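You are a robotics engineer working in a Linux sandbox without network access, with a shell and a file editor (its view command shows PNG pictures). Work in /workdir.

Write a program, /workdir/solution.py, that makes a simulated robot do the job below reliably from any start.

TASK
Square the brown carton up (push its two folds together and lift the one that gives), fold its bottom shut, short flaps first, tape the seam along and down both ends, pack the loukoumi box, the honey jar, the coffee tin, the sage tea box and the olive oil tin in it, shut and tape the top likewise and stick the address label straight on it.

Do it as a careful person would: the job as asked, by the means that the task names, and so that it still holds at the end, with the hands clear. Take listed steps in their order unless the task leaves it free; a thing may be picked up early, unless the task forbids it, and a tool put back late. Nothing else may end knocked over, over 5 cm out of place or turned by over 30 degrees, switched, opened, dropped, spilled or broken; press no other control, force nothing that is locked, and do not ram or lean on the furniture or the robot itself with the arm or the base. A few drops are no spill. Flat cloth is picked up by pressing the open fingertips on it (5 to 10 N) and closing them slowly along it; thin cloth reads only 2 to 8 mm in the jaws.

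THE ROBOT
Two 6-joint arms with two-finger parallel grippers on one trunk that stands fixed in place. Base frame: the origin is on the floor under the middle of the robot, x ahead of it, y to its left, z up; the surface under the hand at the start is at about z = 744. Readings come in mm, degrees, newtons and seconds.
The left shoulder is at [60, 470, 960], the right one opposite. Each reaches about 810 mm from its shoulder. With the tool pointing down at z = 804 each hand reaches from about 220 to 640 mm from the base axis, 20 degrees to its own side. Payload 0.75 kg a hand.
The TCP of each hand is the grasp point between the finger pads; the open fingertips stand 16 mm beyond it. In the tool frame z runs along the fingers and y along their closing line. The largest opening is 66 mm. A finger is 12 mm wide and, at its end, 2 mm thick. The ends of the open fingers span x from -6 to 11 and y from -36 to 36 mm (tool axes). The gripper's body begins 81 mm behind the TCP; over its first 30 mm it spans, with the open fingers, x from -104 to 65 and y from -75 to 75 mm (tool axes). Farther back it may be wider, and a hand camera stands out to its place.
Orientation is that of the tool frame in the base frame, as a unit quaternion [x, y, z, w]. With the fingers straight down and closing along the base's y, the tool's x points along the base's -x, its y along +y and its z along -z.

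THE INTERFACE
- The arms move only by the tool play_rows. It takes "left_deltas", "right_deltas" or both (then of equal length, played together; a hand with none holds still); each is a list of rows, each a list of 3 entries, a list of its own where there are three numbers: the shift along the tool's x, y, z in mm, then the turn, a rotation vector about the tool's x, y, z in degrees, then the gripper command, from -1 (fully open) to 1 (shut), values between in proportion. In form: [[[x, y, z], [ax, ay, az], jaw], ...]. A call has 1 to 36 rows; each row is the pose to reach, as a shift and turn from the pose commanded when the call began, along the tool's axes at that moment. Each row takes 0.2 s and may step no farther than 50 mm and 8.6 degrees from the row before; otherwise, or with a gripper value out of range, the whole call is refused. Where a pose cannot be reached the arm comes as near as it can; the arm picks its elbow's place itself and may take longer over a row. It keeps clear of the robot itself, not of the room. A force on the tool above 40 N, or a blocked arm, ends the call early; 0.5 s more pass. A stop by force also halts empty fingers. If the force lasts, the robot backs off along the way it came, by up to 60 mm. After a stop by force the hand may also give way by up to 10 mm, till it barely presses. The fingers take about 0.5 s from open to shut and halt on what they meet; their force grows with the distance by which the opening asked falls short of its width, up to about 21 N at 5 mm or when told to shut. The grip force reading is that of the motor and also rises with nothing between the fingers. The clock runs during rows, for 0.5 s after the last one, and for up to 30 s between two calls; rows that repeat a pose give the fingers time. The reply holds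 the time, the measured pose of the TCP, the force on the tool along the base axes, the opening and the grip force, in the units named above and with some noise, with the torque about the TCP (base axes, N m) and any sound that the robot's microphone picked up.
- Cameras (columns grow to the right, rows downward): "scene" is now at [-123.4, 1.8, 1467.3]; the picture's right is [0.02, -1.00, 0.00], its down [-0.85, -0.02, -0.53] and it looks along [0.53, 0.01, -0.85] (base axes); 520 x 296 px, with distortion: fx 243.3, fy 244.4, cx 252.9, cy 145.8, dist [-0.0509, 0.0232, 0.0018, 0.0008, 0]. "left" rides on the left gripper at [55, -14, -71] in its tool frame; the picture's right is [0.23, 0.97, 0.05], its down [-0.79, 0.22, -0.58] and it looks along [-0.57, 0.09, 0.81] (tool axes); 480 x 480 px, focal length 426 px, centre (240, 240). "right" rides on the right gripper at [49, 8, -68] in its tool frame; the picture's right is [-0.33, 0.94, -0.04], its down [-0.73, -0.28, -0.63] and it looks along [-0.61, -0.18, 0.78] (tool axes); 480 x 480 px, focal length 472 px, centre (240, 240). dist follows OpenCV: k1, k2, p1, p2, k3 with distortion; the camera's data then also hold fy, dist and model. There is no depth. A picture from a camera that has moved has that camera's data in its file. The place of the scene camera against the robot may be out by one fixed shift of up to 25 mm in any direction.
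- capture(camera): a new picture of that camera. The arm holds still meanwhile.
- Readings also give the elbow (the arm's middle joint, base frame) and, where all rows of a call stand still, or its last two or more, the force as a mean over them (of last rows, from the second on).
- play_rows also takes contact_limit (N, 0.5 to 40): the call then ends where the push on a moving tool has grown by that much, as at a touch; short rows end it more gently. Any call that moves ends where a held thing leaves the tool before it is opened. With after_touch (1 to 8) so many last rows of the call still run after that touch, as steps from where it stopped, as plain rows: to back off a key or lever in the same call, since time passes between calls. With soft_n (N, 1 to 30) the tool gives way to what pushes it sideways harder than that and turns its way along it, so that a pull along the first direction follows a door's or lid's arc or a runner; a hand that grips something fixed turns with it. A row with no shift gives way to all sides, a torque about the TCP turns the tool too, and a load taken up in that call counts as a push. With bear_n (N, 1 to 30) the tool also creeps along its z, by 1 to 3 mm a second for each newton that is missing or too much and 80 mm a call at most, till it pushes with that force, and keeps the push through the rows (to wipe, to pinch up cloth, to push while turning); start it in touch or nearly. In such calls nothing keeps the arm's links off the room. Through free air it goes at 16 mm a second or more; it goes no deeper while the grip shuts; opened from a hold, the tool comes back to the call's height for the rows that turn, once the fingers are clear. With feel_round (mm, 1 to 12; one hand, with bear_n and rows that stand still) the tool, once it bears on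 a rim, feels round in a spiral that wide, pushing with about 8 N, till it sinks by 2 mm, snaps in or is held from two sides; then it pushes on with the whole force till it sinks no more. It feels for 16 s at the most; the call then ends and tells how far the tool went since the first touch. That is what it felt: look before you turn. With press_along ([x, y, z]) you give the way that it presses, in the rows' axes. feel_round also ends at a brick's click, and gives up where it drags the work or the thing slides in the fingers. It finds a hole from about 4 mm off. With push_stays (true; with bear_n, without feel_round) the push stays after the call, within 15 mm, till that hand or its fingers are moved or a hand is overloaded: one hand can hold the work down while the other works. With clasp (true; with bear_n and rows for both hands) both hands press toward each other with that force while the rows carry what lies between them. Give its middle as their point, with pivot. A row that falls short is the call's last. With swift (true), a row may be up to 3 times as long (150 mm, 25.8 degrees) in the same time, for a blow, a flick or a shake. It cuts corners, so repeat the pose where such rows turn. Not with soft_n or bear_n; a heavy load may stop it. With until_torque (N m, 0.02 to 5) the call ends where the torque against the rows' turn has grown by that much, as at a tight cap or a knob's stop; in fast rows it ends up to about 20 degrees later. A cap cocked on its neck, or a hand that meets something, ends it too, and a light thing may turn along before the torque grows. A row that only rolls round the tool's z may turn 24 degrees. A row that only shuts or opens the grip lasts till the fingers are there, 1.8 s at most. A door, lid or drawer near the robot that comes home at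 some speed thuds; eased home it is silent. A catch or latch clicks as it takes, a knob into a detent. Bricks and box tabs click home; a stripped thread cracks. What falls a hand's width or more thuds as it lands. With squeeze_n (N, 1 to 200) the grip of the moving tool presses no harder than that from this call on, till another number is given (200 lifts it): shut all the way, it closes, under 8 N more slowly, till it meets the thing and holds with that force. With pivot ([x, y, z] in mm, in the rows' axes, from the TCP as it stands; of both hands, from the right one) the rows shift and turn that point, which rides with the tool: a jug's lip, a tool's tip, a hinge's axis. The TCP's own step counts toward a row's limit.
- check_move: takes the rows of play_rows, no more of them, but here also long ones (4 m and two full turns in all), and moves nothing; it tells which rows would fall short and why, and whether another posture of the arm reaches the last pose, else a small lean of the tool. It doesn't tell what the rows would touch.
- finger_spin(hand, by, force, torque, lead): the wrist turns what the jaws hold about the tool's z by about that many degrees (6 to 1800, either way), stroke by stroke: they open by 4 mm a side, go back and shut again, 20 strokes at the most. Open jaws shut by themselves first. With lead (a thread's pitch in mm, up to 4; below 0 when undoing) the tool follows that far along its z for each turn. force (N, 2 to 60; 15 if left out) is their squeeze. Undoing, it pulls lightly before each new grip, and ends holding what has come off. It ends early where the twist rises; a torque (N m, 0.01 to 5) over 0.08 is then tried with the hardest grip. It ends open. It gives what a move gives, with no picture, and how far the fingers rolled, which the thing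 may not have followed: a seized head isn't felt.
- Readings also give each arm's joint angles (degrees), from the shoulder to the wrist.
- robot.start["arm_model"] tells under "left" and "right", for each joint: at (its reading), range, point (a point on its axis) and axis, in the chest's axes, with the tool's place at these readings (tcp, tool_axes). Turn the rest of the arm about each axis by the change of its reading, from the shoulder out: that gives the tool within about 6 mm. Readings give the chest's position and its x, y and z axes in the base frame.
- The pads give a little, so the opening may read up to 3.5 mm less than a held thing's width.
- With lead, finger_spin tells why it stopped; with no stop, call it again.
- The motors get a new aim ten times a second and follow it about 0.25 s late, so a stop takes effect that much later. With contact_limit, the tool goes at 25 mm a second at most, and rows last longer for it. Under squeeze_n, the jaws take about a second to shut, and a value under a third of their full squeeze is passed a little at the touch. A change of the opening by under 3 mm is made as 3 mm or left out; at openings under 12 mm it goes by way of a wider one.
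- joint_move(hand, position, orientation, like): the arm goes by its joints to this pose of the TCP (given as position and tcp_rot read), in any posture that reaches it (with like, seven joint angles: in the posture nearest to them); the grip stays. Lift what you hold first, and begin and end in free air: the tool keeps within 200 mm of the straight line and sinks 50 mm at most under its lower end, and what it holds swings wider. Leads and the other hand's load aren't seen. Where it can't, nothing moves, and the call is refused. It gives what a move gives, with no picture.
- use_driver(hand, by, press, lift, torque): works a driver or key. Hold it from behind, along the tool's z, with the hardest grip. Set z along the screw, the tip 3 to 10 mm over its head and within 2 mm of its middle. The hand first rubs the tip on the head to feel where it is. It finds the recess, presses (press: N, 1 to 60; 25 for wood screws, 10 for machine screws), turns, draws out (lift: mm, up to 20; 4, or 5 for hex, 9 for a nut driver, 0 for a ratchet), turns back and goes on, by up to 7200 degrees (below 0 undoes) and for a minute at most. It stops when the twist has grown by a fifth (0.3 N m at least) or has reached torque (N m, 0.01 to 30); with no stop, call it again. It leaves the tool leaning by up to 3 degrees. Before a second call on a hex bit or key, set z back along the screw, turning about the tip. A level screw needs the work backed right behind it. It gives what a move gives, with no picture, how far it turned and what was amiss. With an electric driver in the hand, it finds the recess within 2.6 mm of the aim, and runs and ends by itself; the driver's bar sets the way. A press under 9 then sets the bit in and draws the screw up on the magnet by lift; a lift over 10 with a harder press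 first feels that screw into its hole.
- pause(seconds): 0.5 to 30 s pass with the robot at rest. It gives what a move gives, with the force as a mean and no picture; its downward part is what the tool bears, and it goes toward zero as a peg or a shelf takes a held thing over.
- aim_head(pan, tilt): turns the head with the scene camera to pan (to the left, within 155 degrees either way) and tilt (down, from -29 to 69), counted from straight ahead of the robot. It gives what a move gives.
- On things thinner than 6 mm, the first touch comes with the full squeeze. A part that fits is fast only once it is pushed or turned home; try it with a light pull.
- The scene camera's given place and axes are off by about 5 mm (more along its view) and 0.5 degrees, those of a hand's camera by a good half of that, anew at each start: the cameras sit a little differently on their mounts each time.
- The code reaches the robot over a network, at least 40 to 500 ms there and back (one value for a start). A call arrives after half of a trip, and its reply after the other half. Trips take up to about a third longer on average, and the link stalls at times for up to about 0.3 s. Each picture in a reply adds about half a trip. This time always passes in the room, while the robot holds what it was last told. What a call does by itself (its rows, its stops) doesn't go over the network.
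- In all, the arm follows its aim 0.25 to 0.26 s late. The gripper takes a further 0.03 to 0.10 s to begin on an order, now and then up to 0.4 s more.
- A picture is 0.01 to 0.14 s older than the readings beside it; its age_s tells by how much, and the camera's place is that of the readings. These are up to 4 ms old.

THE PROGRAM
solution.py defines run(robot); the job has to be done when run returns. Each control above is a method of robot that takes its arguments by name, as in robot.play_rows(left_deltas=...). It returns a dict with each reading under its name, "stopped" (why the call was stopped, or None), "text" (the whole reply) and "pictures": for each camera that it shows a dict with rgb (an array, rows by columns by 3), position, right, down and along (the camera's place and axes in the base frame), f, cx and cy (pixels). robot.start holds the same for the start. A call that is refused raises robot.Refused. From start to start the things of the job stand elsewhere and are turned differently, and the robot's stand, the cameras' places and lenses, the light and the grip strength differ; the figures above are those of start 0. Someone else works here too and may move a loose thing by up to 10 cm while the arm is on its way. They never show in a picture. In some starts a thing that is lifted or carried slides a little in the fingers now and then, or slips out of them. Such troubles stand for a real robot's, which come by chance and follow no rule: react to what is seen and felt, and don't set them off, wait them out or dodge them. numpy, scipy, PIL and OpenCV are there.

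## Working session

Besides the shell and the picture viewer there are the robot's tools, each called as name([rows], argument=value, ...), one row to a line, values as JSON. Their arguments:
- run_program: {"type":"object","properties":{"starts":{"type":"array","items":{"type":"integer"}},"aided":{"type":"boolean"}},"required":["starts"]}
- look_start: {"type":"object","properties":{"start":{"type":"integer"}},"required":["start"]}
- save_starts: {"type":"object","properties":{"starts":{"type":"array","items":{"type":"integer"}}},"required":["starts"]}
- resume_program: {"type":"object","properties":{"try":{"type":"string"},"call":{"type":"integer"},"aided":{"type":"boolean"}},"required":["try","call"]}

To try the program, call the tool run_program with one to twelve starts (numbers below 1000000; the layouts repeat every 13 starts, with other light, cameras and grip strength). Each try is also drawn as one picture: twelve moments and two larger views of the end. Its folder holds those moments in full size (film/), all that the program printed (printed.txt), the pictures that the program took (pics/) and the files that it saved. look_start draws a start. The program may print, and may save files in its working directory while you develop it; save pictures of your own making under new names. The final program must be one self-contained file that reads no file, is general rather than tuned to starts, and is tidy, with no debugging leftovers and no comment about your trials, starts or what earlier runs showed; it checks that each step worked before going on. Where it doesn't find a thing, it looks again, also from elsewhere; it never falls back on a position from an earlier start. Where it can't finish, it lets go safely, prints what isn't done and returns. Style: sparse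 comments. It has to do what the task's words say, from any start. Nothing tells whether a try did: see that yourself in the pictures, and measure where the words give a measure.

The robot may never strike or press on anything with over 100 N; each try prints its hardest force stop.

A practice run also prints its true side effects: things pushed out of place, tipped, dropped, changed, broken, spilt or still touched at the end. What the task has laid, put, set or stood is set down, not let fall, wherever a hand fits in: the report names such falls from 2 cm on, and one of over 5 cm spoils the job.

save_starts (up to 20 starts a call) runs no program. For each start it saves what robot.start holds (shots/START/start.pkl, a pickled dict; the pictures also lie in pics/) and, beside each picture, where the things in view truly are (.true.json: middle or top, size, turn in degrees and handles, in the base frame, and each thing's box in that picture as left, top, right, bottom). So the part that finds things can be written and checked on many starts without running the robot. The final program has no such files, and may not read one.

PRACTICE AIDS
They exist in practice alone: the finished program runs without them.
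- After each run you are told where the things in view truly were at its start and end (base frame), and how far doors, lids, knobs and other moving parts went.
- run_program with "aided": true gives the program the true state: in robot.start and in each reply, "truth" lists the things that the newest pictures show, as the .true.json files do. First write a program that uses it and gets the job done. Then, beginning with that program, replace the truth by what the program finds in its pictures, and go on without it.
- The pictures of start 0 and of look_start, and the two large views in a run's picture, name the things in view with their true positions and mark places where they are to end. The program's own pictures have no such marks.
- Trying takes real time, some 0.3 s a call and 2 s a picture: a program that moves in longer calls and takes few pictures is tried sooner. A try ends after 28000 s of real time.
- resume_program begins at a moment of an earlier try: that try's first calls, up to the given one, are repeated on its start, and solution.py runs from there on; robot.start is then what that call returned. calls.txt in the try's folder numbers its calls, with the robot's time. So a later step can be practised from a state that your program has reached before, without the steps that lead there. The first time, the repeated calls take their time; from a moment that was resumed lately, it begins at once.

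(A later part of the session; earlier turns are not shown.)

View /workdir/v/a.png

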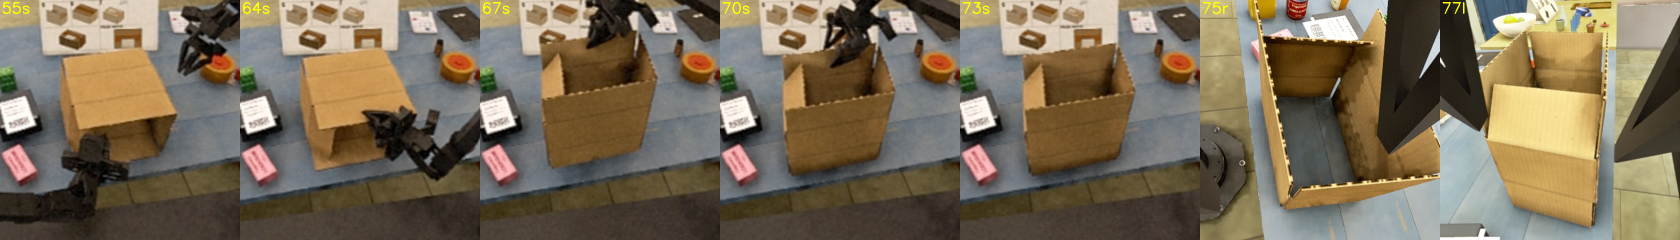

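```bash
cd /workdir && ls && wc -l src/*.py && cat mk lg && cat src/kin.py src/motion.py
```

```text
__pycache__
ba.py
cal
dry.py
e1.py
e2.py
e3.py
e4.py
e5.py
e6.py
lg
mk
mont.py
off.py
pics
runs
sheet.py
shots
solution.py
src
start0
t.py
t2.py
v
  153 src/calib.py
   56 src/carton.py
  139 src/dev.py
   96 src/dev0.py
  136 src/kin.py
  164 src/motion.py
  188 src/plan.py
  932 total
#!/bin/bash
cd /workdir; cat src/kin.py src/calib.py src/motion.py src/plan.py src/carton.py src/dev.py "$@" > solution.py; python3 -m py_compile solution.py
#!/bin/bash
cd /workdir; d=$(python3 -c "from sheet import rundir;print(rundir('${1:-last}'))"); sed -E 's/\. /  /g; s/\.\]/]/g; s/ +/ /g; s/\[ /[/g' $d/log.txt
import numpy as np
import cv2
from scipy.optimize import least_squares
from scipy.spatial.transform import Rotation

X, Y, Z = np.eye(3)
SIDE = {"left": 1.0, "right": -1.0}


def vec(*a):
    return np.array(a, float)


def unit(v):
    v = np.asarray(v, float)
    return v / np.linalg.norm(v)


def norm(v):
    return float(np.linalg.norm(v))


def rot(axis, deg):
    return Rotation.from_rotvec(unit(axis) * np.radians(deg)).as_matrix()


def expm(v):
    return Rotation.from_rotvec(np.radians(v)).as_matrix()


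def logm(R):
    return np.degrees(Rotation.from_matrix(R).as_rotvec())


def wrap(a, period=360.0):
    return (a + period / 2) % period - period / 2


def heading(v):
    return float(np.degrees(np.arctan2(v[1], v[0])))


def sind(a):
    return np.sin(np.radians(a))


def cosd(a):
    return np.cos(np.radians(a))


def frame(z, x=None, y=None):
    """Tool axes from the fingers' direction and a hint for one other axis."""
    z = unit(z)
    if x is not None:
        y = unit(np.cross(z, x))
    x = unit(np.cross(y, z))
    return np.column_stack([x, np.cross(z, x), z])


UPPER, CRANK, FORE, HAND = 305.94, 11.31, 300.0, 200.0
LIMITS = np.array([[-175, 175], [-104, 70], [20, 170], [-175, 175], [-105, 126], [-175, 175]], float)


def shoulder(hand):
    return vec(60, 470 * SIDE[hand], 960)


def plane_turn(a, i, j):
    c, s = cosd(a), sind(a)
    R = np.zeros(np.shape(a) + (3, 3))
    R[..., i, i], R[..., i, j], R[..., j, i], R[..., j, j], R[..., 3 - i - j, 3 - i - j] = c, -s, s, c, 1
    return R


def turn_y(a):
    return plane_turn(a, 2, 0)


def turn_z(a):
    return plane_turn(a, 0, 1)


def chain(hand, q):
    """Elbow, wrist, TCP and tool axes at the six joint angles q, or at a whole array of such."""
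    s, q = SIDE[hand], np.moveaxis(q, -1, 0)
    R = turn_z(-s * q[0])
    elbow = shoulder(hand) + UPPER * (R @ turn_y(q[1] + CRANK))[..., 2]
    R = R @ turn_y(q[1] + q[2])
    wrist = elbow + FORE * R[..., 2]
    R = R @ turn_z(-s * q[3]) @ turn_y(q[4]) @ turn_z(-s * q[5])
    return elbow, wrist, wrist + HAND * R[..., 2], R


def postures(hand, p, R):
    """The two elbow-up postures for a pose; out of reach, the elbow comes out straight."""
    s = SIDE[hand]
    w = p - HAND * R[..., 2] - shoulder(hand)
    d = np.linalg.norm(w, axis=-1)
    az = np.degrees(np.arctan2(w[..., 1], w[..., 0]))
    bend = np.degrees(np.arccos(np.clip((d * d - UPPER ** 2 - FORE ** 2) / (2 * UPPER * FORE), -1, 1)))
    lift = np.degrees(np.arccos(w[..., 2] / d) - np.arcsin(np.clip(FORE * sind(bend) / d, -1, 1)))
    W = np.swapaxes(turn_z(az) @ turn_y(lift + bend), -1, -2) @ R
    b = np.degrees(np.arccos(np.clip(W[..., 2, 2], -1, 1)))
    a = np.degrees(np.arctan2(W[..., 1, 2], W[..., 0, 2]))
    c = np.degrees(np.arctan2(W[..., 2, 1], -W[..., 2, 0]))
    return np.array([np.stack([-s * az, lift - CRANK, bend + CRANK, wrap(-s * (a + k)), sign * b, wrap(-s * (c + k))], -1)
                     for k, sign in ((0, 1), (180, -1))])


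def margin(q):
    return np.minimum(q - LIMITS[:, 0], LIMITS[:, 1] - q).min(-1)


def jacobian(hand, q):
    """TCP shift (mm) and turn (degrees) for one degree of each joint."""
    s = SIDE[hand]
    elbow, wrist, p, R = chain(hand, q)
    across = turn_z(-s * q[0])[:, 1]
    fore = (wrist - elbow) / FORE
    axes = np.array([-s * Z, across, across, -s * fore, rot(fore, -s * q[3]) @ across, -s * R[:, 2]])
    points = np.array([shoulder(hand), shoulder(hand), elbow, wrist, wrist, wrist])
    return np.vstack([np.radians(np.cross(axes, p - points)).T, axes.T])


def torques(hand, q, point, force):
    """Joint torques (N m) of a force that acts on the tool at this point."""
    J = jacobian(hand, q)
    return (np.degrees(J[:3]).T @ force + J[3:].T @ np.cross(point - chain(hand, q)[2], force)) / 1000


def own_weight(hand, q):
    elbow, wrist, _, R = chain(hand, q)
    t = torques(hand, q, wrist + R @ vec(-12, 0, 80), -7.85 * Z)
    t[:3] += torques(hand, q, 0.4 * elbow + 0.6 * wrist, -7.35 * Z)[:3]
    t[:2] += torques(hand, q, 0.3 * shoulder(hand) + 0.7 * elbow, -7.85 * Z)[:2]
    return t


# ---------------------------------------------------------------- motion

class Trouble(Exception):
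    """A step did not work."""


SAG = vec(0, .17, .09, .75, .48, 1.5)          # degrees per N m of the arm's own weight
GIVE = vec(.1, .3, .15, .9, .6, 1.5)           # degrees per N m of outer load
RUB = vec(.12, .31, .39, .25, .25, .25)        # degrees by which a joint trails
RUB_LOAD = vec(0, .065, .03, 0, 0, 0)
OPEN, SHUT, TIP = -1.0, 1.0, 16.0
DOWN = frame(-Z, x=-X)
NO_PUSH = np.zeros(3)


def jaw_for(width):
    return float(np.clip(1 - width / 33.0, -1, 1))


class Way:
    """A waypoint: the TCP's true pose, the jaw command and the force to exert there."""

    def __init__(self, p, R, jaw=None, push=NO_PUSH):
        self.p, self.R, self.jaw, self.push = np.asarray(p, float), R, jaw, np.asarray(push, float)


def tip_at(point, R, jaw=None, push=NO_PUSH):
    return Way(point - TIP * R[:, 2], R, jaw, push)


class Arm:
    def __init__(self, name, start):
        self.name, self.side = name, SIDE[name]
        self.trim = np.zeros(len(SPREAD))
        self.read(start)
        camera, R = View(start["pictures"][name]), Rotation.from_quat(start[name + "_tcp_rot"]).as_matrix()
        self.mount = R.T @ (camera.p - start[name + "_position"]), R.T @ camera.R
        self.aim, self.aim_q = Way(self.p, self.R, OPEN), self.q.copy()
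        self.sent = None
        self.trail, self.bias = np.zeros(6), np.zeros(6)
        self.load, self.load_at, self.push_at, self.held = 0.0, np.zeros(3), np.zeros(3), []

    def read(self, reply):
        n = self.name
        q = np.delete(reply[n + "_joint angles"], 2)
        _, _, p, R = chain(n, q)
        told = Rotation.from_quat(reply[n + "_tcp_rot"]).as_matrix()
        self.q = q + joint_step(n, q, np.r_[reply[n + "_position"] - p, logm(told @ R.T)])
        self.true_q = self.q + joint_error(self.trim, own_weight(n, self.q))
        _, _, p, self.R = chain(n, self.true_q)
        self.p = p + self.trim[6:9]
        self.tip = self.p + TIP * self.R[:, 2]
        self.force, self.width = vec(*reply[n + "_ft_force"]), reply[n + "_grip_width"]

    def solve(self, p, R, near=None, slack=1.0):
        """The posture for this pose that is nearest to near, if it is within the limits."""
        qs = postures(self.name, p - self.trim[6:9], R)
        if near is not None:
            qs = sorted(qs, key=lambda q: np.abs(wrap(q - near)).sum())[:1]
        qs = [q for q in qs if margin(q - self.trim[:6]) >= slack]
        return qs[0] if qs else None

    def command(self, q, way, trail):
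        """The pose to ask for so that the soft joints come to rest at q."""
        weight = own_weight(self.name, q)
        outer = torques(self.name, q, way.p + way.R @ self.load_at, -self.load * Z)
        outer -= torques(self.name, q, way.p + way.R @ self.push_at, way.push)
        asked = q - joint_error(self.trim, weight) - SAG * weight - GIVE * outer + self.bias
        asked += (RUB + RUB_LOAD * np.abs(weight + outer)) * trail
        return chain(self.name, np.clip(asked, LIMITS[:, 0] + 0.3, LIMITS[:, 1] - 0.3))[2:]


class Rig:
    def __init__(self, robot):
        self.robot = robot
        self.left, self.right = Arm("left", robot.start), Arm("right", robot.start)
        self.arms = (self.left, self.right)

    def call(self, name, **args):
        try:
            reply = getattr(self.robot, name)(**args)
        except self.robot.Refused as why:
            raise Trouble(f"{name} was refused: {why}")
        if "left_position" in reply:
            for arm in self.arms:
                arm.read(reply)
        return reply

    def jump(self, arm, p, R, q=None):
        """Goes by the joints, through free air."""
        q = arm.solve(p, R) if q is None else q
        if q is None:
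            raise Trouble(f"out of the {arm.name} hand's reach")
        way = Way(p, R, arm.aim.jaw)
        arm.bias = np.zeros(6)
        trail = np.clip(arm.trail + (q - arm.aim_q) / 0.15, -1, 1)
        sent = arm.command(q, way, trail)
        reply = self.call("joint_move", hand=arm.name, position=sent[0].tolist(), like=np.insert(q, 2, 0).tolist(),
                          orientation=Rotation.from_matrix(sent[1]).as_quat().tolist())
        arm.aim, arm.aim_q, arm.trail, arm.sent = way, q, trail, sent
        self.check(reply, [arm])

    def resume(self, arm):
        if arm.sent is None:
            self.jump(arm, arm.aim.p, arm.aim.R, arm.aim_q)

    def check(self, reply, arms):
        if reply["stopped"]:
            for arm in arms:
                arm.aim, arm.aim_q, arm.sent = Way(arm.p, arm.R, arm.aim.jaw), arm.true_q, None
            raise Trouble(f"the arm was stopped: {reply['stopped']}")

    def move(self, arm, *ways, **how):
        self.move_both({arm: ways}, **how)

    def move_both(self, paths, step=25.0, turn=6.0, **options):
        """Straight lines through the waypoints; the hands reach their k-th waypoints together."""
        for arm in paths:
            self.resume(arm)
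        rows = {arm: [(arm.aim, arm.aim_q, arm.trail, arm.sent)] for arm in paths}
        for k in range(max(map(len, paths.values()))):
            legs = {arm: (rows[arm][-1][0], ways[min(k, len(ways) - 1)]) for arm, ways in paths.items()}
            n = max(max(norm(b.p - a.p) / step, norm(logm(a.R.T @ b.R)) / turn, norm(b.push - a.push) / 3, 1)
                    for a, b in legs.values())
            n = int(np.ceil(n - 1e-6))
            for arm, (a, b) in legs.items():
                spin = logm(a.R.T @ b.R)
                for t in np.arange(1, n + 1) / n:
                    way = Way(a.p + t * (b.p - a.p), a.R @ expm(t * spin), a.jaw if b.jaw is None else b.jaw,
                              a.push + t * (b.push - a.push))
                    _, before, trail, _ = rows[arm][-1]
                    q = arm.solve(way.p, way.R, before)
                    if q is None or np.abs(q - before).max() > 45:
                        raise Trouble(f"out of the {arm.name} hand's reach")
                    trail = np.clip(trail + (q - before) / 0.15, -1, 1)
                    rows[arm].append((way, q, trail, arm.command(q, way, trail)))
        self.play(rows, options)

    def play(self, rows, options):
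        total, first = len(next(iter(rows.values()))), 1
        while first < total:
            end = first + 1
            while end < min(total, first + 36) and all(
                    norm(logm(arm.sent[1].T @ r[end][3][1])) < 150 for arm, r in rows.items()):
                end += 1
            deltas = {}
            for arm, r in rows.items():
                p0, R0 = arm.sent
                deltas[arm.name + "_deltas"] = [[(R0.T @ (p - p0)).tolist(), logm(R0.T @ R).tolist(), way.jaw]
                                                for way, _, _, (p, R) in r[first:end]]
            reply = self.call("play_rows", **deltas, **options)
            for arm, r in rows.items():
                arm.aim, arm.aim_q, arm.trail, arm.sent = r[end - 1]
            self.check(reply, rows)
            first = end

    def jaws(self, arm, jaw, rows=3, **options):
        self.move(arm, *[Way(arm.aim.p, arm.aim.R, jaw, arm.aim.push)] * rows, **options)

    def look(self, arm=None):
        camera = arm.name if arm else "scene"
        return View(self.call("capture", camera=camera)["pictures"][camera], arm)
```

```bash
cd /workdir && cat src/plan.py src/carton.py src/dev.py
```

```text
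# ---------------------------------------------------------------- planning

class Box:
    def __init__(self, p, R, size, touch=0.0):
        """touch: how far up from their tips the fingers may meet it."""
        self.p, self.R, self.half, self.touch = np.asarray(p, float), R, np.asarray(size, float) / 2, touch


def touched(boxes, depth=15.0):
    return [Box(b.p, b.R, 2 * b.half, depth) for b in boxes]


PLATFORM = Box((-150, 0, 730), np.eye(3), (600, 1400, 200))
FINGER_LEVELS = vec(1, 8, 16, 25, 36, 48, 61, 78)
PALM = [(x, y, -86, 14) for x in (-10, 10) for y in (-62, -38, -13, 13, 38, 62)] + \
       [(x, y, z, 17) for x, z in ((-91, -112), (-72, -120)) for y in (-9, 9)] + \
       [(-48, 0, -125, 14), (-10, 0, -116, 32), (0, 0, -155, 36), (0, 0, -200, 30)]


def hand_balls(arm, width):
    """Balls that fill the hand and its load: tool-frame centre, radius and distance from the fingertips."""
    balls = []
    for h in FINGER_LEVELS:
        r, wide = min(1 + 0.15 * h, 10), 22 if h > 70 else 6 + 0.35 * h
        balls += [(2 + x * (wide - r), y * (width / 2 + 0.1 * min(h, 61) + r), TIP - h, r, h)
                  for x in (-1, 1) for y in (-1, 1)]
    lens = arm.mount[0] - 11 * arm.mount[1][:, 2]
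    rest = PALM + [(*lens, 15), (lens[0] - 20, lens[1], -86, 8)] + list(arm.held)
    return np.array(balls + [(*b, 999) for b in rest])


def arm_balls(arm, q, width):
    balls = hand_balls(arm, width)
    elbow, wrist, p, R = chain(arm.name, q)
    t = np.linspace(0.12, 1, 8)[:, None]
    elbow, wrist = elbow[..., None, :], wrist[..., None, :]
    centres = np.concatenate([p[..., None, :] + balls[:, :3] @ np.swapaxes(R, -1, -2), wrist + t * (elbow - wrist),
                              elbow + t[:6:2] * (shoulder(arm.name) - elbow)], -2)
    return centres + arm.trim[6:9], np.r_[balls[:, 3], [30] * 7, [45] * 4], np.r_[balls[:, 4], [999] * 11]


def leaning(tilt, toward, roll=0):
    """Tool axes: fingers tilted from straight down toward a heading, camera below them when not rolled."""
    return turn_z(toward) @ turn_y(180 - tilt) @ turn_z(roll)


def back(way, by, up=0.0, jaw=None):
    return Way(way.p - by * way.R[:, 2] + up * Z, way.R, jaw)


class Planner(Rig):
    def __init__(self, robot):
        super().__init__(robot)
        self.table, self.room = None, {}
        self.random = np.random.default_rng(0)

    def other(self, arm):
        return self.left if arm is self.right else self.right

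    def clearance(self, arm, q, boxes=(), width=None, mate=None):
        """The least gap between the arm at the postures q and the room, these boxes and the other arm."""
        c, r, level = arm_balls(arm, q, arm.width if width is None else width)
        c = c.astype(np.float32)
        gap = (c[..., 2] - r - self.table)[..., level > 30].min(-1)
        for b in [PLATFORM, *self.room.values(), *boxes]:
            d = np.abs((c - b.p.astype(np.float32)) @ b.R.astype(np.float32)) - b.half.astype(np.float32)
            out = np.maximum(d, 0)
            d = np.sqrt(np.einsum("...i,...i", out, out)) - r
            gap = np.minimum(gap, d[..., level > b.touch].min(-1))
        if mate is not False:
            other = self.other(arm)
            mate_q, mate_width = mate or (other.aim_q, other.width)
            k, s, _ = arm_balls(other, mate_q, mate_width)
            c, r, k, s = c[..., 8:, :], r[8:], k[..., 8:, :].astype(np.float32), s[8:]
            d = (c * c).sum(-1)[..., None] + (k * k).sum(-1)[..., None, :] - 2 * c @ np.swapaxes(k, -1, -2)
            gap = np.minimum(gap, ((np.sqrt(np.abs(d)) - s).min(-1) - r).min(-1) - 12)
        return gap

    def choose(self, arm, options, boxes=(), width=None, costs=0.0, room=15.0, least=2.0, mate=None, here=False):
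        """The best of several paths of equal length, and its postures.

        boxes may hold one list for each waypoint; with here, the path goes on from the arm's present posture."""
        p, R = np.array([[w.p for w in o] for o in options]), np.array([[w.R for w in o] for o in options])
        q = postures(arm.name, p - arm.trim[6:9], R)
        run = np.concatenate([np.broadcast_to(arm.aim_q, q[:, :, :1].shape), q], 2)
        steps = np.abs(np.diff(run, axis=2)).max(-1)
        slack, bent, elbow = margin(q - arm.trim[:6]).min(-1), np.abs(q[..., 4]).min(-1), q[..., 2].min(-1)
        score = 0.5 * np.minimum(slack - 10, 0) + 0.3 * np.minimum(bent - 25, 0) + 0.3 * np.minimum(elbow - 50, 0)
        score -= costs + 0.01 * steps.sum(-1) + 0.01 * np.abs(q[..., 3]).max(-1)
        score[(slack < 2.5) | (bent < 8) | (steps[..., 0 if here else 1:].max(-1, initial=0) > 75)] = -np.inf
        order = np.argsort(-score, axis=None)
        score, q = score.ravel(), q.reshape(-1, *q.shape[2:])
        order, best, nearest = order[np.isfinite(score[order])], (-np.inf, None), -np.inf
        for first in range(0, len(order), 40):
            batch = order[first:first + 40]
            if score[batch[0]] <= best[0]:
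                break
            if len(boxes) and isinstance(boxes[0], list):
                mates = [mate and (np.atleast_2d(mate[0])[min(k, len(np.atleast_2d(mate[0])) - 1)], mate[1])
                         for k in range(len(boxes))]
                gap = np.min([self.clearance(arm, q[batch, k], b, width, mates[k]) for k, b in enumerate(boxes)], 0)
            else:
                gap = self.clearance(arm, q[batch], boxes, width, mate).min(-1)
            total = np.where(gap >= least, score[batch] + np.minimum(gap - room, 0), -np.inf)
            nearest = max(nearest, gap.max())
            if total.max() > best[0]:
                best = total.max(), batch[total.argmax()], gap[total.argmax()]
        if best[1] is None:
            raise Trouble(f"no room for the {arm.name} hand ({nearest:.0f} mm)")
        self.rating = best[0], best[2]
        return options[best[1] % len(options)], q[best[1]]

    def route(self, arm, goal, boxes, width):
        """Postures that lead to the goal without a collision."""
        start = arm.aim_q
        ends = self.clearance(arm, np.array([start, goal]), boxes, width)

        def filled(corners):
            legs = [np.linspace(a, b, int(np.abs(b - a) @ vec(.6, .6, .5, .2, .25, .15)) + 2)[1:]
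                    for a, b in zip(corners, corners[1:])]
            return np.vstack([start, *legs])

        def passable(path, room):
            if np.abs(np.diff(path[:, 3]))[np.abs(path[1:, 4]) < 10].sum() > 25:
                return False
            k = np.arange(len(path))
            need = np.minimum(room, np.minimum(ends[0] - 2 + 1.5 * k, ends[1] - 2 + 1.5 * k[::-1]))
            return all((self.clearance(arm, path[part], boxes, width) >= need[part]).all()
                       for part in (k[2::6], k[k % 6 != 2]))

        for room in (25.0, 12.0):
            tries = [[start, goal]]
            for n in range(500):
                size = self.random.uniform(0.2, 1.5)
                shift = size * (self.random.normal(size=6) * vec(15, 15, 18, 25, 30, 25) + vec(-6, -18, 0, 0, 0, 0))
                shares = ([0.5], [0.1, 0.9], [0.15], [0.85], [0.0, 1.0])[n % 5]
                vias = [start + (goal - start) * np.clip(t + 0.2 * self.random.normal(size=6), 0, 1) + shift
                        for t in shares]
                tries.append([start, *np.clip(vias, LIMITS[:, 0] + 8, LIMITS[:, 1] - 8), goal])
            tries.sort(key=lambda c: np.linalg.norm(np.diff(c, axis=0) * vec(2, 2, 2, 1, 1, .6), axis=1).sum())
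            for corners in tries:
                if passable(filled(corners), room):
                    return corners
        raise Trouble(f"no free way for the {arm.name} arm")

    def travel(self, arm, goal, boxes=(), jaw=None, pace=1.0):
        """Goes to a posture by the joints, around what is in the way."""
        self.resume(arm)
        jaw = arm.aim.jaw if jaw is None else jaw
        corners = self.route(arm, goal, boxes, max(arm.width, 33 * (1 - jaw)))
        rows = [(arm.aim, arm.aim_q, arm.trail, arm.sent)]
        for a, b in zip(corners, corners[1:]):
            _, _, p, R = chain(arm.name, np.linspace(a, b, 21))
            turn = max(norm(logm(u.T @ v)) for u, v in zip(R, R[1:]))
            n = max(20 * np.linalg.norm(np.diff(p, axis=0), axis=1).max() / 35, 20 * turn / 6.5, np.abs(b - a).max() / 9)
            for q in np.linspace(a, b, int(n / pace) + 2)[1:]:
                _, _, p, R = chain(arm.name, q)
                way = Way(p + arm.trim[6:9], R, jaw)
                trail = np.clip(rows[-1][2] + (q - rows[-1][1]) / 0.15, -1, 1)
                rows.append((way, q, trail, arm.command(q, way, trail)))
        self.play({arm: rows}, {})
        if np.abs(arm.true_q - goal).max() > 30:
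            self.jump(arm, arm.aim.p, arm.aim.R, goal)

    def approach(self, arm, options, boxes=(), jaw=None, **how):
        """Chooses a path and goes to its beginning; gives the rest of it."""
        ways, q = self.choose(arm, options, boxes, None if jaw is None else 33 * (1 - jaw), **how)
        self.travel(arm, q[0], boxes[0] if len(boxes) and isinstance(boxes[0], list) else boxes, jaw)
        return ways[1:]

    def park(self, arm, boxes=(), jaw=None):
        self.approach(arm, [[Way(vec(330, 480 * arm.side, 1040), DOWN)]], boxes, jaw)

    def peek(self, arm, eye, target, boxes=()):
        """A picture of the target from about this place."""
        options, costs = [], []
        inward = unit((shoulder(arm.name) - eye) * [1, 1, 0])
        for shift in (0, 40, 80, 130, 200):
            for rise in (0, 50, -50):
                at = eye + shift * inward + rise * Z
                for roll in range(0, 360, 20):
                    R = frame(target - at, x=vec(.3, .9, .1)) @ turn_z(roll) @ arm.mount[1].T
                    options.append([Way(at - R @ arm.mount[0], R)])
                    costs.append(0.15 * (shift + abs(rise)))
        self.approach(arm, options, boxes, None if arm.held else OPEN, costs=np.array(costs), room=35, least=15)
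        return self.look(arm)


# ---------------------------------------------------------------- the carton

LONG, SHORT, FLAP, BOARD = 240.0, 160.0, 81.0, 4.0
FRONT, RIGHT, BACK, LEFT = range(4)
BOTTOM, TOP = -1, 1


class Carton:
    """Its axes run along the front wall, from bottom to top and toward the back wall; p is the front wall's middle."""

    def __init__(self, p, R, opening, flaps=None):
        self.p, self.R, self.opening = np.asarray(p, float), R, opening
        self.flaps = dict(flaps or {(wall, end): 0.0 for wall in range(4) for end in (BOTTOM, TOP)})

    def but(self, flaps=None, opening=None):
        return Carton(self.p, self.R, self.opening if opening is None else opening, {**self.flaps, **(flaps or {})})

    def moved(self, middle, turn=np.eye(3)):
        return Carton(middle + turn @ (self.p - self.middle), turn @ self.R, self.opening, self.flaps)

    @property
    def across(self):
        return self.R @ vec(cosd(self.opening), 0, sind(self.opening))

    @property
    def middle(self):
        return self.p + SHORT / 2 * self.across

    def wall(self, wall):
        """The middle of a wall's inner face, the way along it, its outward normal, its length and its height."""
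        a, d = self.R[:, 0], self.across
        along = (a, d, -a, -d)[wall]
        p = self.middle + (-SHORT * d, LONG * a, SHORT * d, -LONG * a)[wall] / 2
        return p, along, np.cross(self.R[:, 1], along), (LONG, SHORT)[wall % 2], (101.0, 93.0)[wall % 2]

    def flap(self, wall, end, angle=None):
        """The middle of a flap's crease, the way along the crease, the way to its edge and its outward normal."""
        p, along, out, _, height = self.wall(wall)
        f, up = self.flaps[wall, end] if angle is None else angle, end * self.R[:, 1]
        return p + BOARD / 2 * out + height / 2 * up, along, up * cosd(f) - out * sind(f), out * cosd(f) + up * sind(f)

    def boards(self):
        boards = {}
        for wall in range(4):
            p, along, out, length, height = self.wall(wall)
            boards[wall] = Box(p + BOARD / 2 * out, np.column_stack([along, self.R[:, 1], out]), (length, height, BOARD))
            for end in (BOTTOM, TOP):
                p, along, way, out = self.flap(wall, end)
                boards[wall, end] = Box(p + FLAP / 2 * way, np.column_stack([along, way, out]),
                                        (length - 8, FLAP, BOARD))
        return boards

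    def boxes(self, *touch, depth=15.0):
        return [Box(b.p, b.R, 2 * b.half, depth * (key in touch)) for key, b in self.boards().items()]


import pickle, json, os, time, traceback
np.set_printoptions(precision=1, suppress=True, linewidth=190)
LOG = open("log.txt", "w")
REC, VIEWS, TRUTH = [], [], {}
DEV = dict(n=0)


def log(*a):
    print(*a, file=LOG, flush=True)


def carton_line():
    s = ""
    for k, t in sorted(TRUTH.items()):
        if t["n"] >= DEV["moved"]:
            if "now" in t:
                s += " " + "".join(w[0] for w in k.split()[2:]) + "=%.0f" % t["now"]
            elif k in ("brown carton", "red tape gun"):
                s += f" [{k.split()[-1]} {t['centre']} y{t['yaw']} t{t['tilt']}]"
            elif k == "brown carton inside":
                s += f" [in {t['top']} y{t['yaw']}]"
    return s.replace(".0", "")


_call, _look = Rig.call, Rig.look
DEV["moved"] = 0


def dev_call(self, name, **kw):
    DEV["n"] += 1
    r = _call(self, name, **kw)
    for t in r.get("truth", []) if name == "capture" else []:
        TRUTH[t["name"]] = dict(t, n=DEV["n"])
    if name != "capture":
        DEV["moved"] = DEV["n"]
        REC.append(dict(n=DEV["n"], f=name, kw=kw, r={k: v for k, v in r.items() if k not in ("truth", "text")}))
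        extra = [l for l in r["text"].split("\n") if not l.startswith(("left_", "right_", "chest", "head", "time", "truth")) and "allow a turn" not in l]
        if extra:
            log(DEV["n"], "  !!", extra)
    return r


_check = Rig.check


def dev_check(self, reply, arms):
    for a in arms:
        log(DEV["n"], a.name[0], "p", a.p.round(), "e", a.p - a.aim.p, logm(a.R @ a.aim.R.T), "q", a.q.round(), "F", a.force.round(), "w", a.width)
        REC[-1][a.name] = dict(q=a.q, true_q=a.true_q, aim_q=a.aim_q, sent=a.sent, p=a.p, R=a.R, aim=(a.aim.p, a.aim.R, a.aim.push), trail=a.trail, jaw=a.aim.jaw, load=(a.load, a.load_at, a.push_at, a.held))
    _check(self, reply, arms)


def dev_look(self, arm=None):
    v = _look(self, arm)
    v.n = DEV["n"]
    v.truth = {k: t for k, t in TRUTH.items() if t["n"] >= DEV["moved"]}
    v.arms = {a.name: (a.true_q, a.trim, a.width) for a in self.arms}
    VIEWS.append(v)
    log(DEV["n"], "pic", arm.name if arm else "scene")
    return v


Rig.call, Rig.look, Rig.check = dev_call, dev_look, dev_check


def dev_rig(robot, start, call=0, run=None):
    DEV["n"] = call
    s = robot.start
    first = pickle.load(open(f"/workdir/shots/{start}/start.pkl", "rb"))
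    s["pictures"] = first["pictures"]
    for t in s.get("truth", []):
        TRUTH[t["name"]] = dict(t, n=call)
    rig = globals().get('Job', Planner)(robot)
    cal = pickle.load(open(f"/workdir/cal/{start}.pkl", "rb"))
    for a, t in zip(rig.arms, cal["trims"]):
        a.trim, a.mount = t, cal["mount"][a.name]
        a.read(s)
        a.aim, a.aim_q = Way(a.p, a.R, SHUT if s[a.name + "_gripper_force"] > 5 or a.width < 3 else jaw_for(a.width)), a.true_q
    rig.table = cal["table"]
    import glob
    for f in glob.glob(f"/workdir/shots/{start}/pics/*.true.json"):
        d = json.load(open(f))
        for t in (d if isinstance(d, list) else d["things"]):
            if "carton" not in t["name"] and "foot_top_z" in t:
                rig.room[t["name"]] = Box(t["centre"], turn_z(t["yaw"]), t["size"])
    if run:
        old = [r for r in pickle.load(open(f"/workdir/runs/{run:03d}_start{start}/rec.pkl", "rb")) if r["n"] <= call]
        REC.extend(old)
        for r in old:
            for a in rig.arms:
                if a.name in r:
                    d = r[a.name]
                    a.aim, a.aim_q, a.sent, a.trail = Way(d["aim"][0], d["aim"][1], d.get("jaw", a.aim.jaw), d["aim"][2]), d["aim_q"], d["sent"], d["trail"]
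                    a.load, a.load_at, a.push_at, a.held = d.get("load", (0.0, np.zeros(3), np.zeros(3), []))
    return rig


def run(robot):
    try:
        main(robot)
    except Exception:
        e = traceback.format_exc().split("\n"); log("\n".join(l for l in e if "~~" not in l and "^^" not in l and not l.startswith("  File"))[-700:])
    pickle.dump(REC, open("rec.pkl", "wb"))
    pickle.dump([vars(v) for v in VIEWS], open("views.pkl", "wb"))

def gun_in_hand(R):
    t=TRUTH['red tape gun'];c,h=vec(*t['centre']),vec(*t['handles'][0])
    log('  gun centre in tool',R.R.T@(c-R.p),'handle',R.R.T@(h-R.p),t.get('size'),t.get('foot_top_z'))

NAMES = dict(front=FRONT, right=RIGHT, back=BACK, left=LEFT)
def true_carton(guess, truth=None):
    pts, flaps, opening = {}, dict(guess.flaps), guess.opening
    for k, t in (truth or TRUTH).items():
        w = k.split()
        if w[1:2] != ["carton"] or w[-1] == "inside" or (truth is None and t["n"] < DEV["moved"]): continue
        key = FRONT if len(w) == 2 else NAMES[w[2]] if w[3] == "wall" else (NAMES[w[2]], BOTTOM if w[3] == "bottom" else TOP)
        pts[key] = vec(*t["centre"])
        if isinstance(key, tuple): flaps[key] = t["now"]
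        elif key: opening = 180 - t["now"] if key == BACK else t["now"]
    if os.getcwd() == "/tmp/dry": return guess
    B = Carton(np.zeros(3), np.eye(3), opening, flaps).boards()
    m, w = np.array([B[k].p for k in pts]), np.array(list(pts.values()))
    R = Rotation.align_vectors(w - w.mean(0), m - m.mean(0))[0].as_matrix()
    c = Carton(w.mean(0) - R @ m.mean(0), R, opening, flaps)
    c.miss = np.abs(m @ R.T + c.p - w).max()
    return c
def tell(c):
    return f"mid {c.middle.round()} yaw {heading(c.R[:,0]):.0f} up {c.R[2].round(2).tolist()} open {c.opening:.0f} B{[round(c.flaps[w,BOTTOM]) for w in range(4)]} T{[round(c.flaps[w,TOP]) for w in range(4)]}"
def see(g, c):
    g.look(); c = true_carton(c); log("   C", tell(c)); return c
_choose = Planner.choose
def dev_choose(self, arm, options, *a, **k):
    t = time.time(); w, q = _choose(self, arm, options, *a, **k)
    z = w[-1].R[:, 2]
    log("   chose", arm.name[0], "of", len(options), "score %.1f gap %.1f" % self.rating, "tilt %.0f toward %.0f" % (np.degrees(np.arccos(-z[2])), heading(z)), q[-1].round(), "%.1fs" % (time.time() - t))
    return w, q
Planner.choose = dev_choose
```

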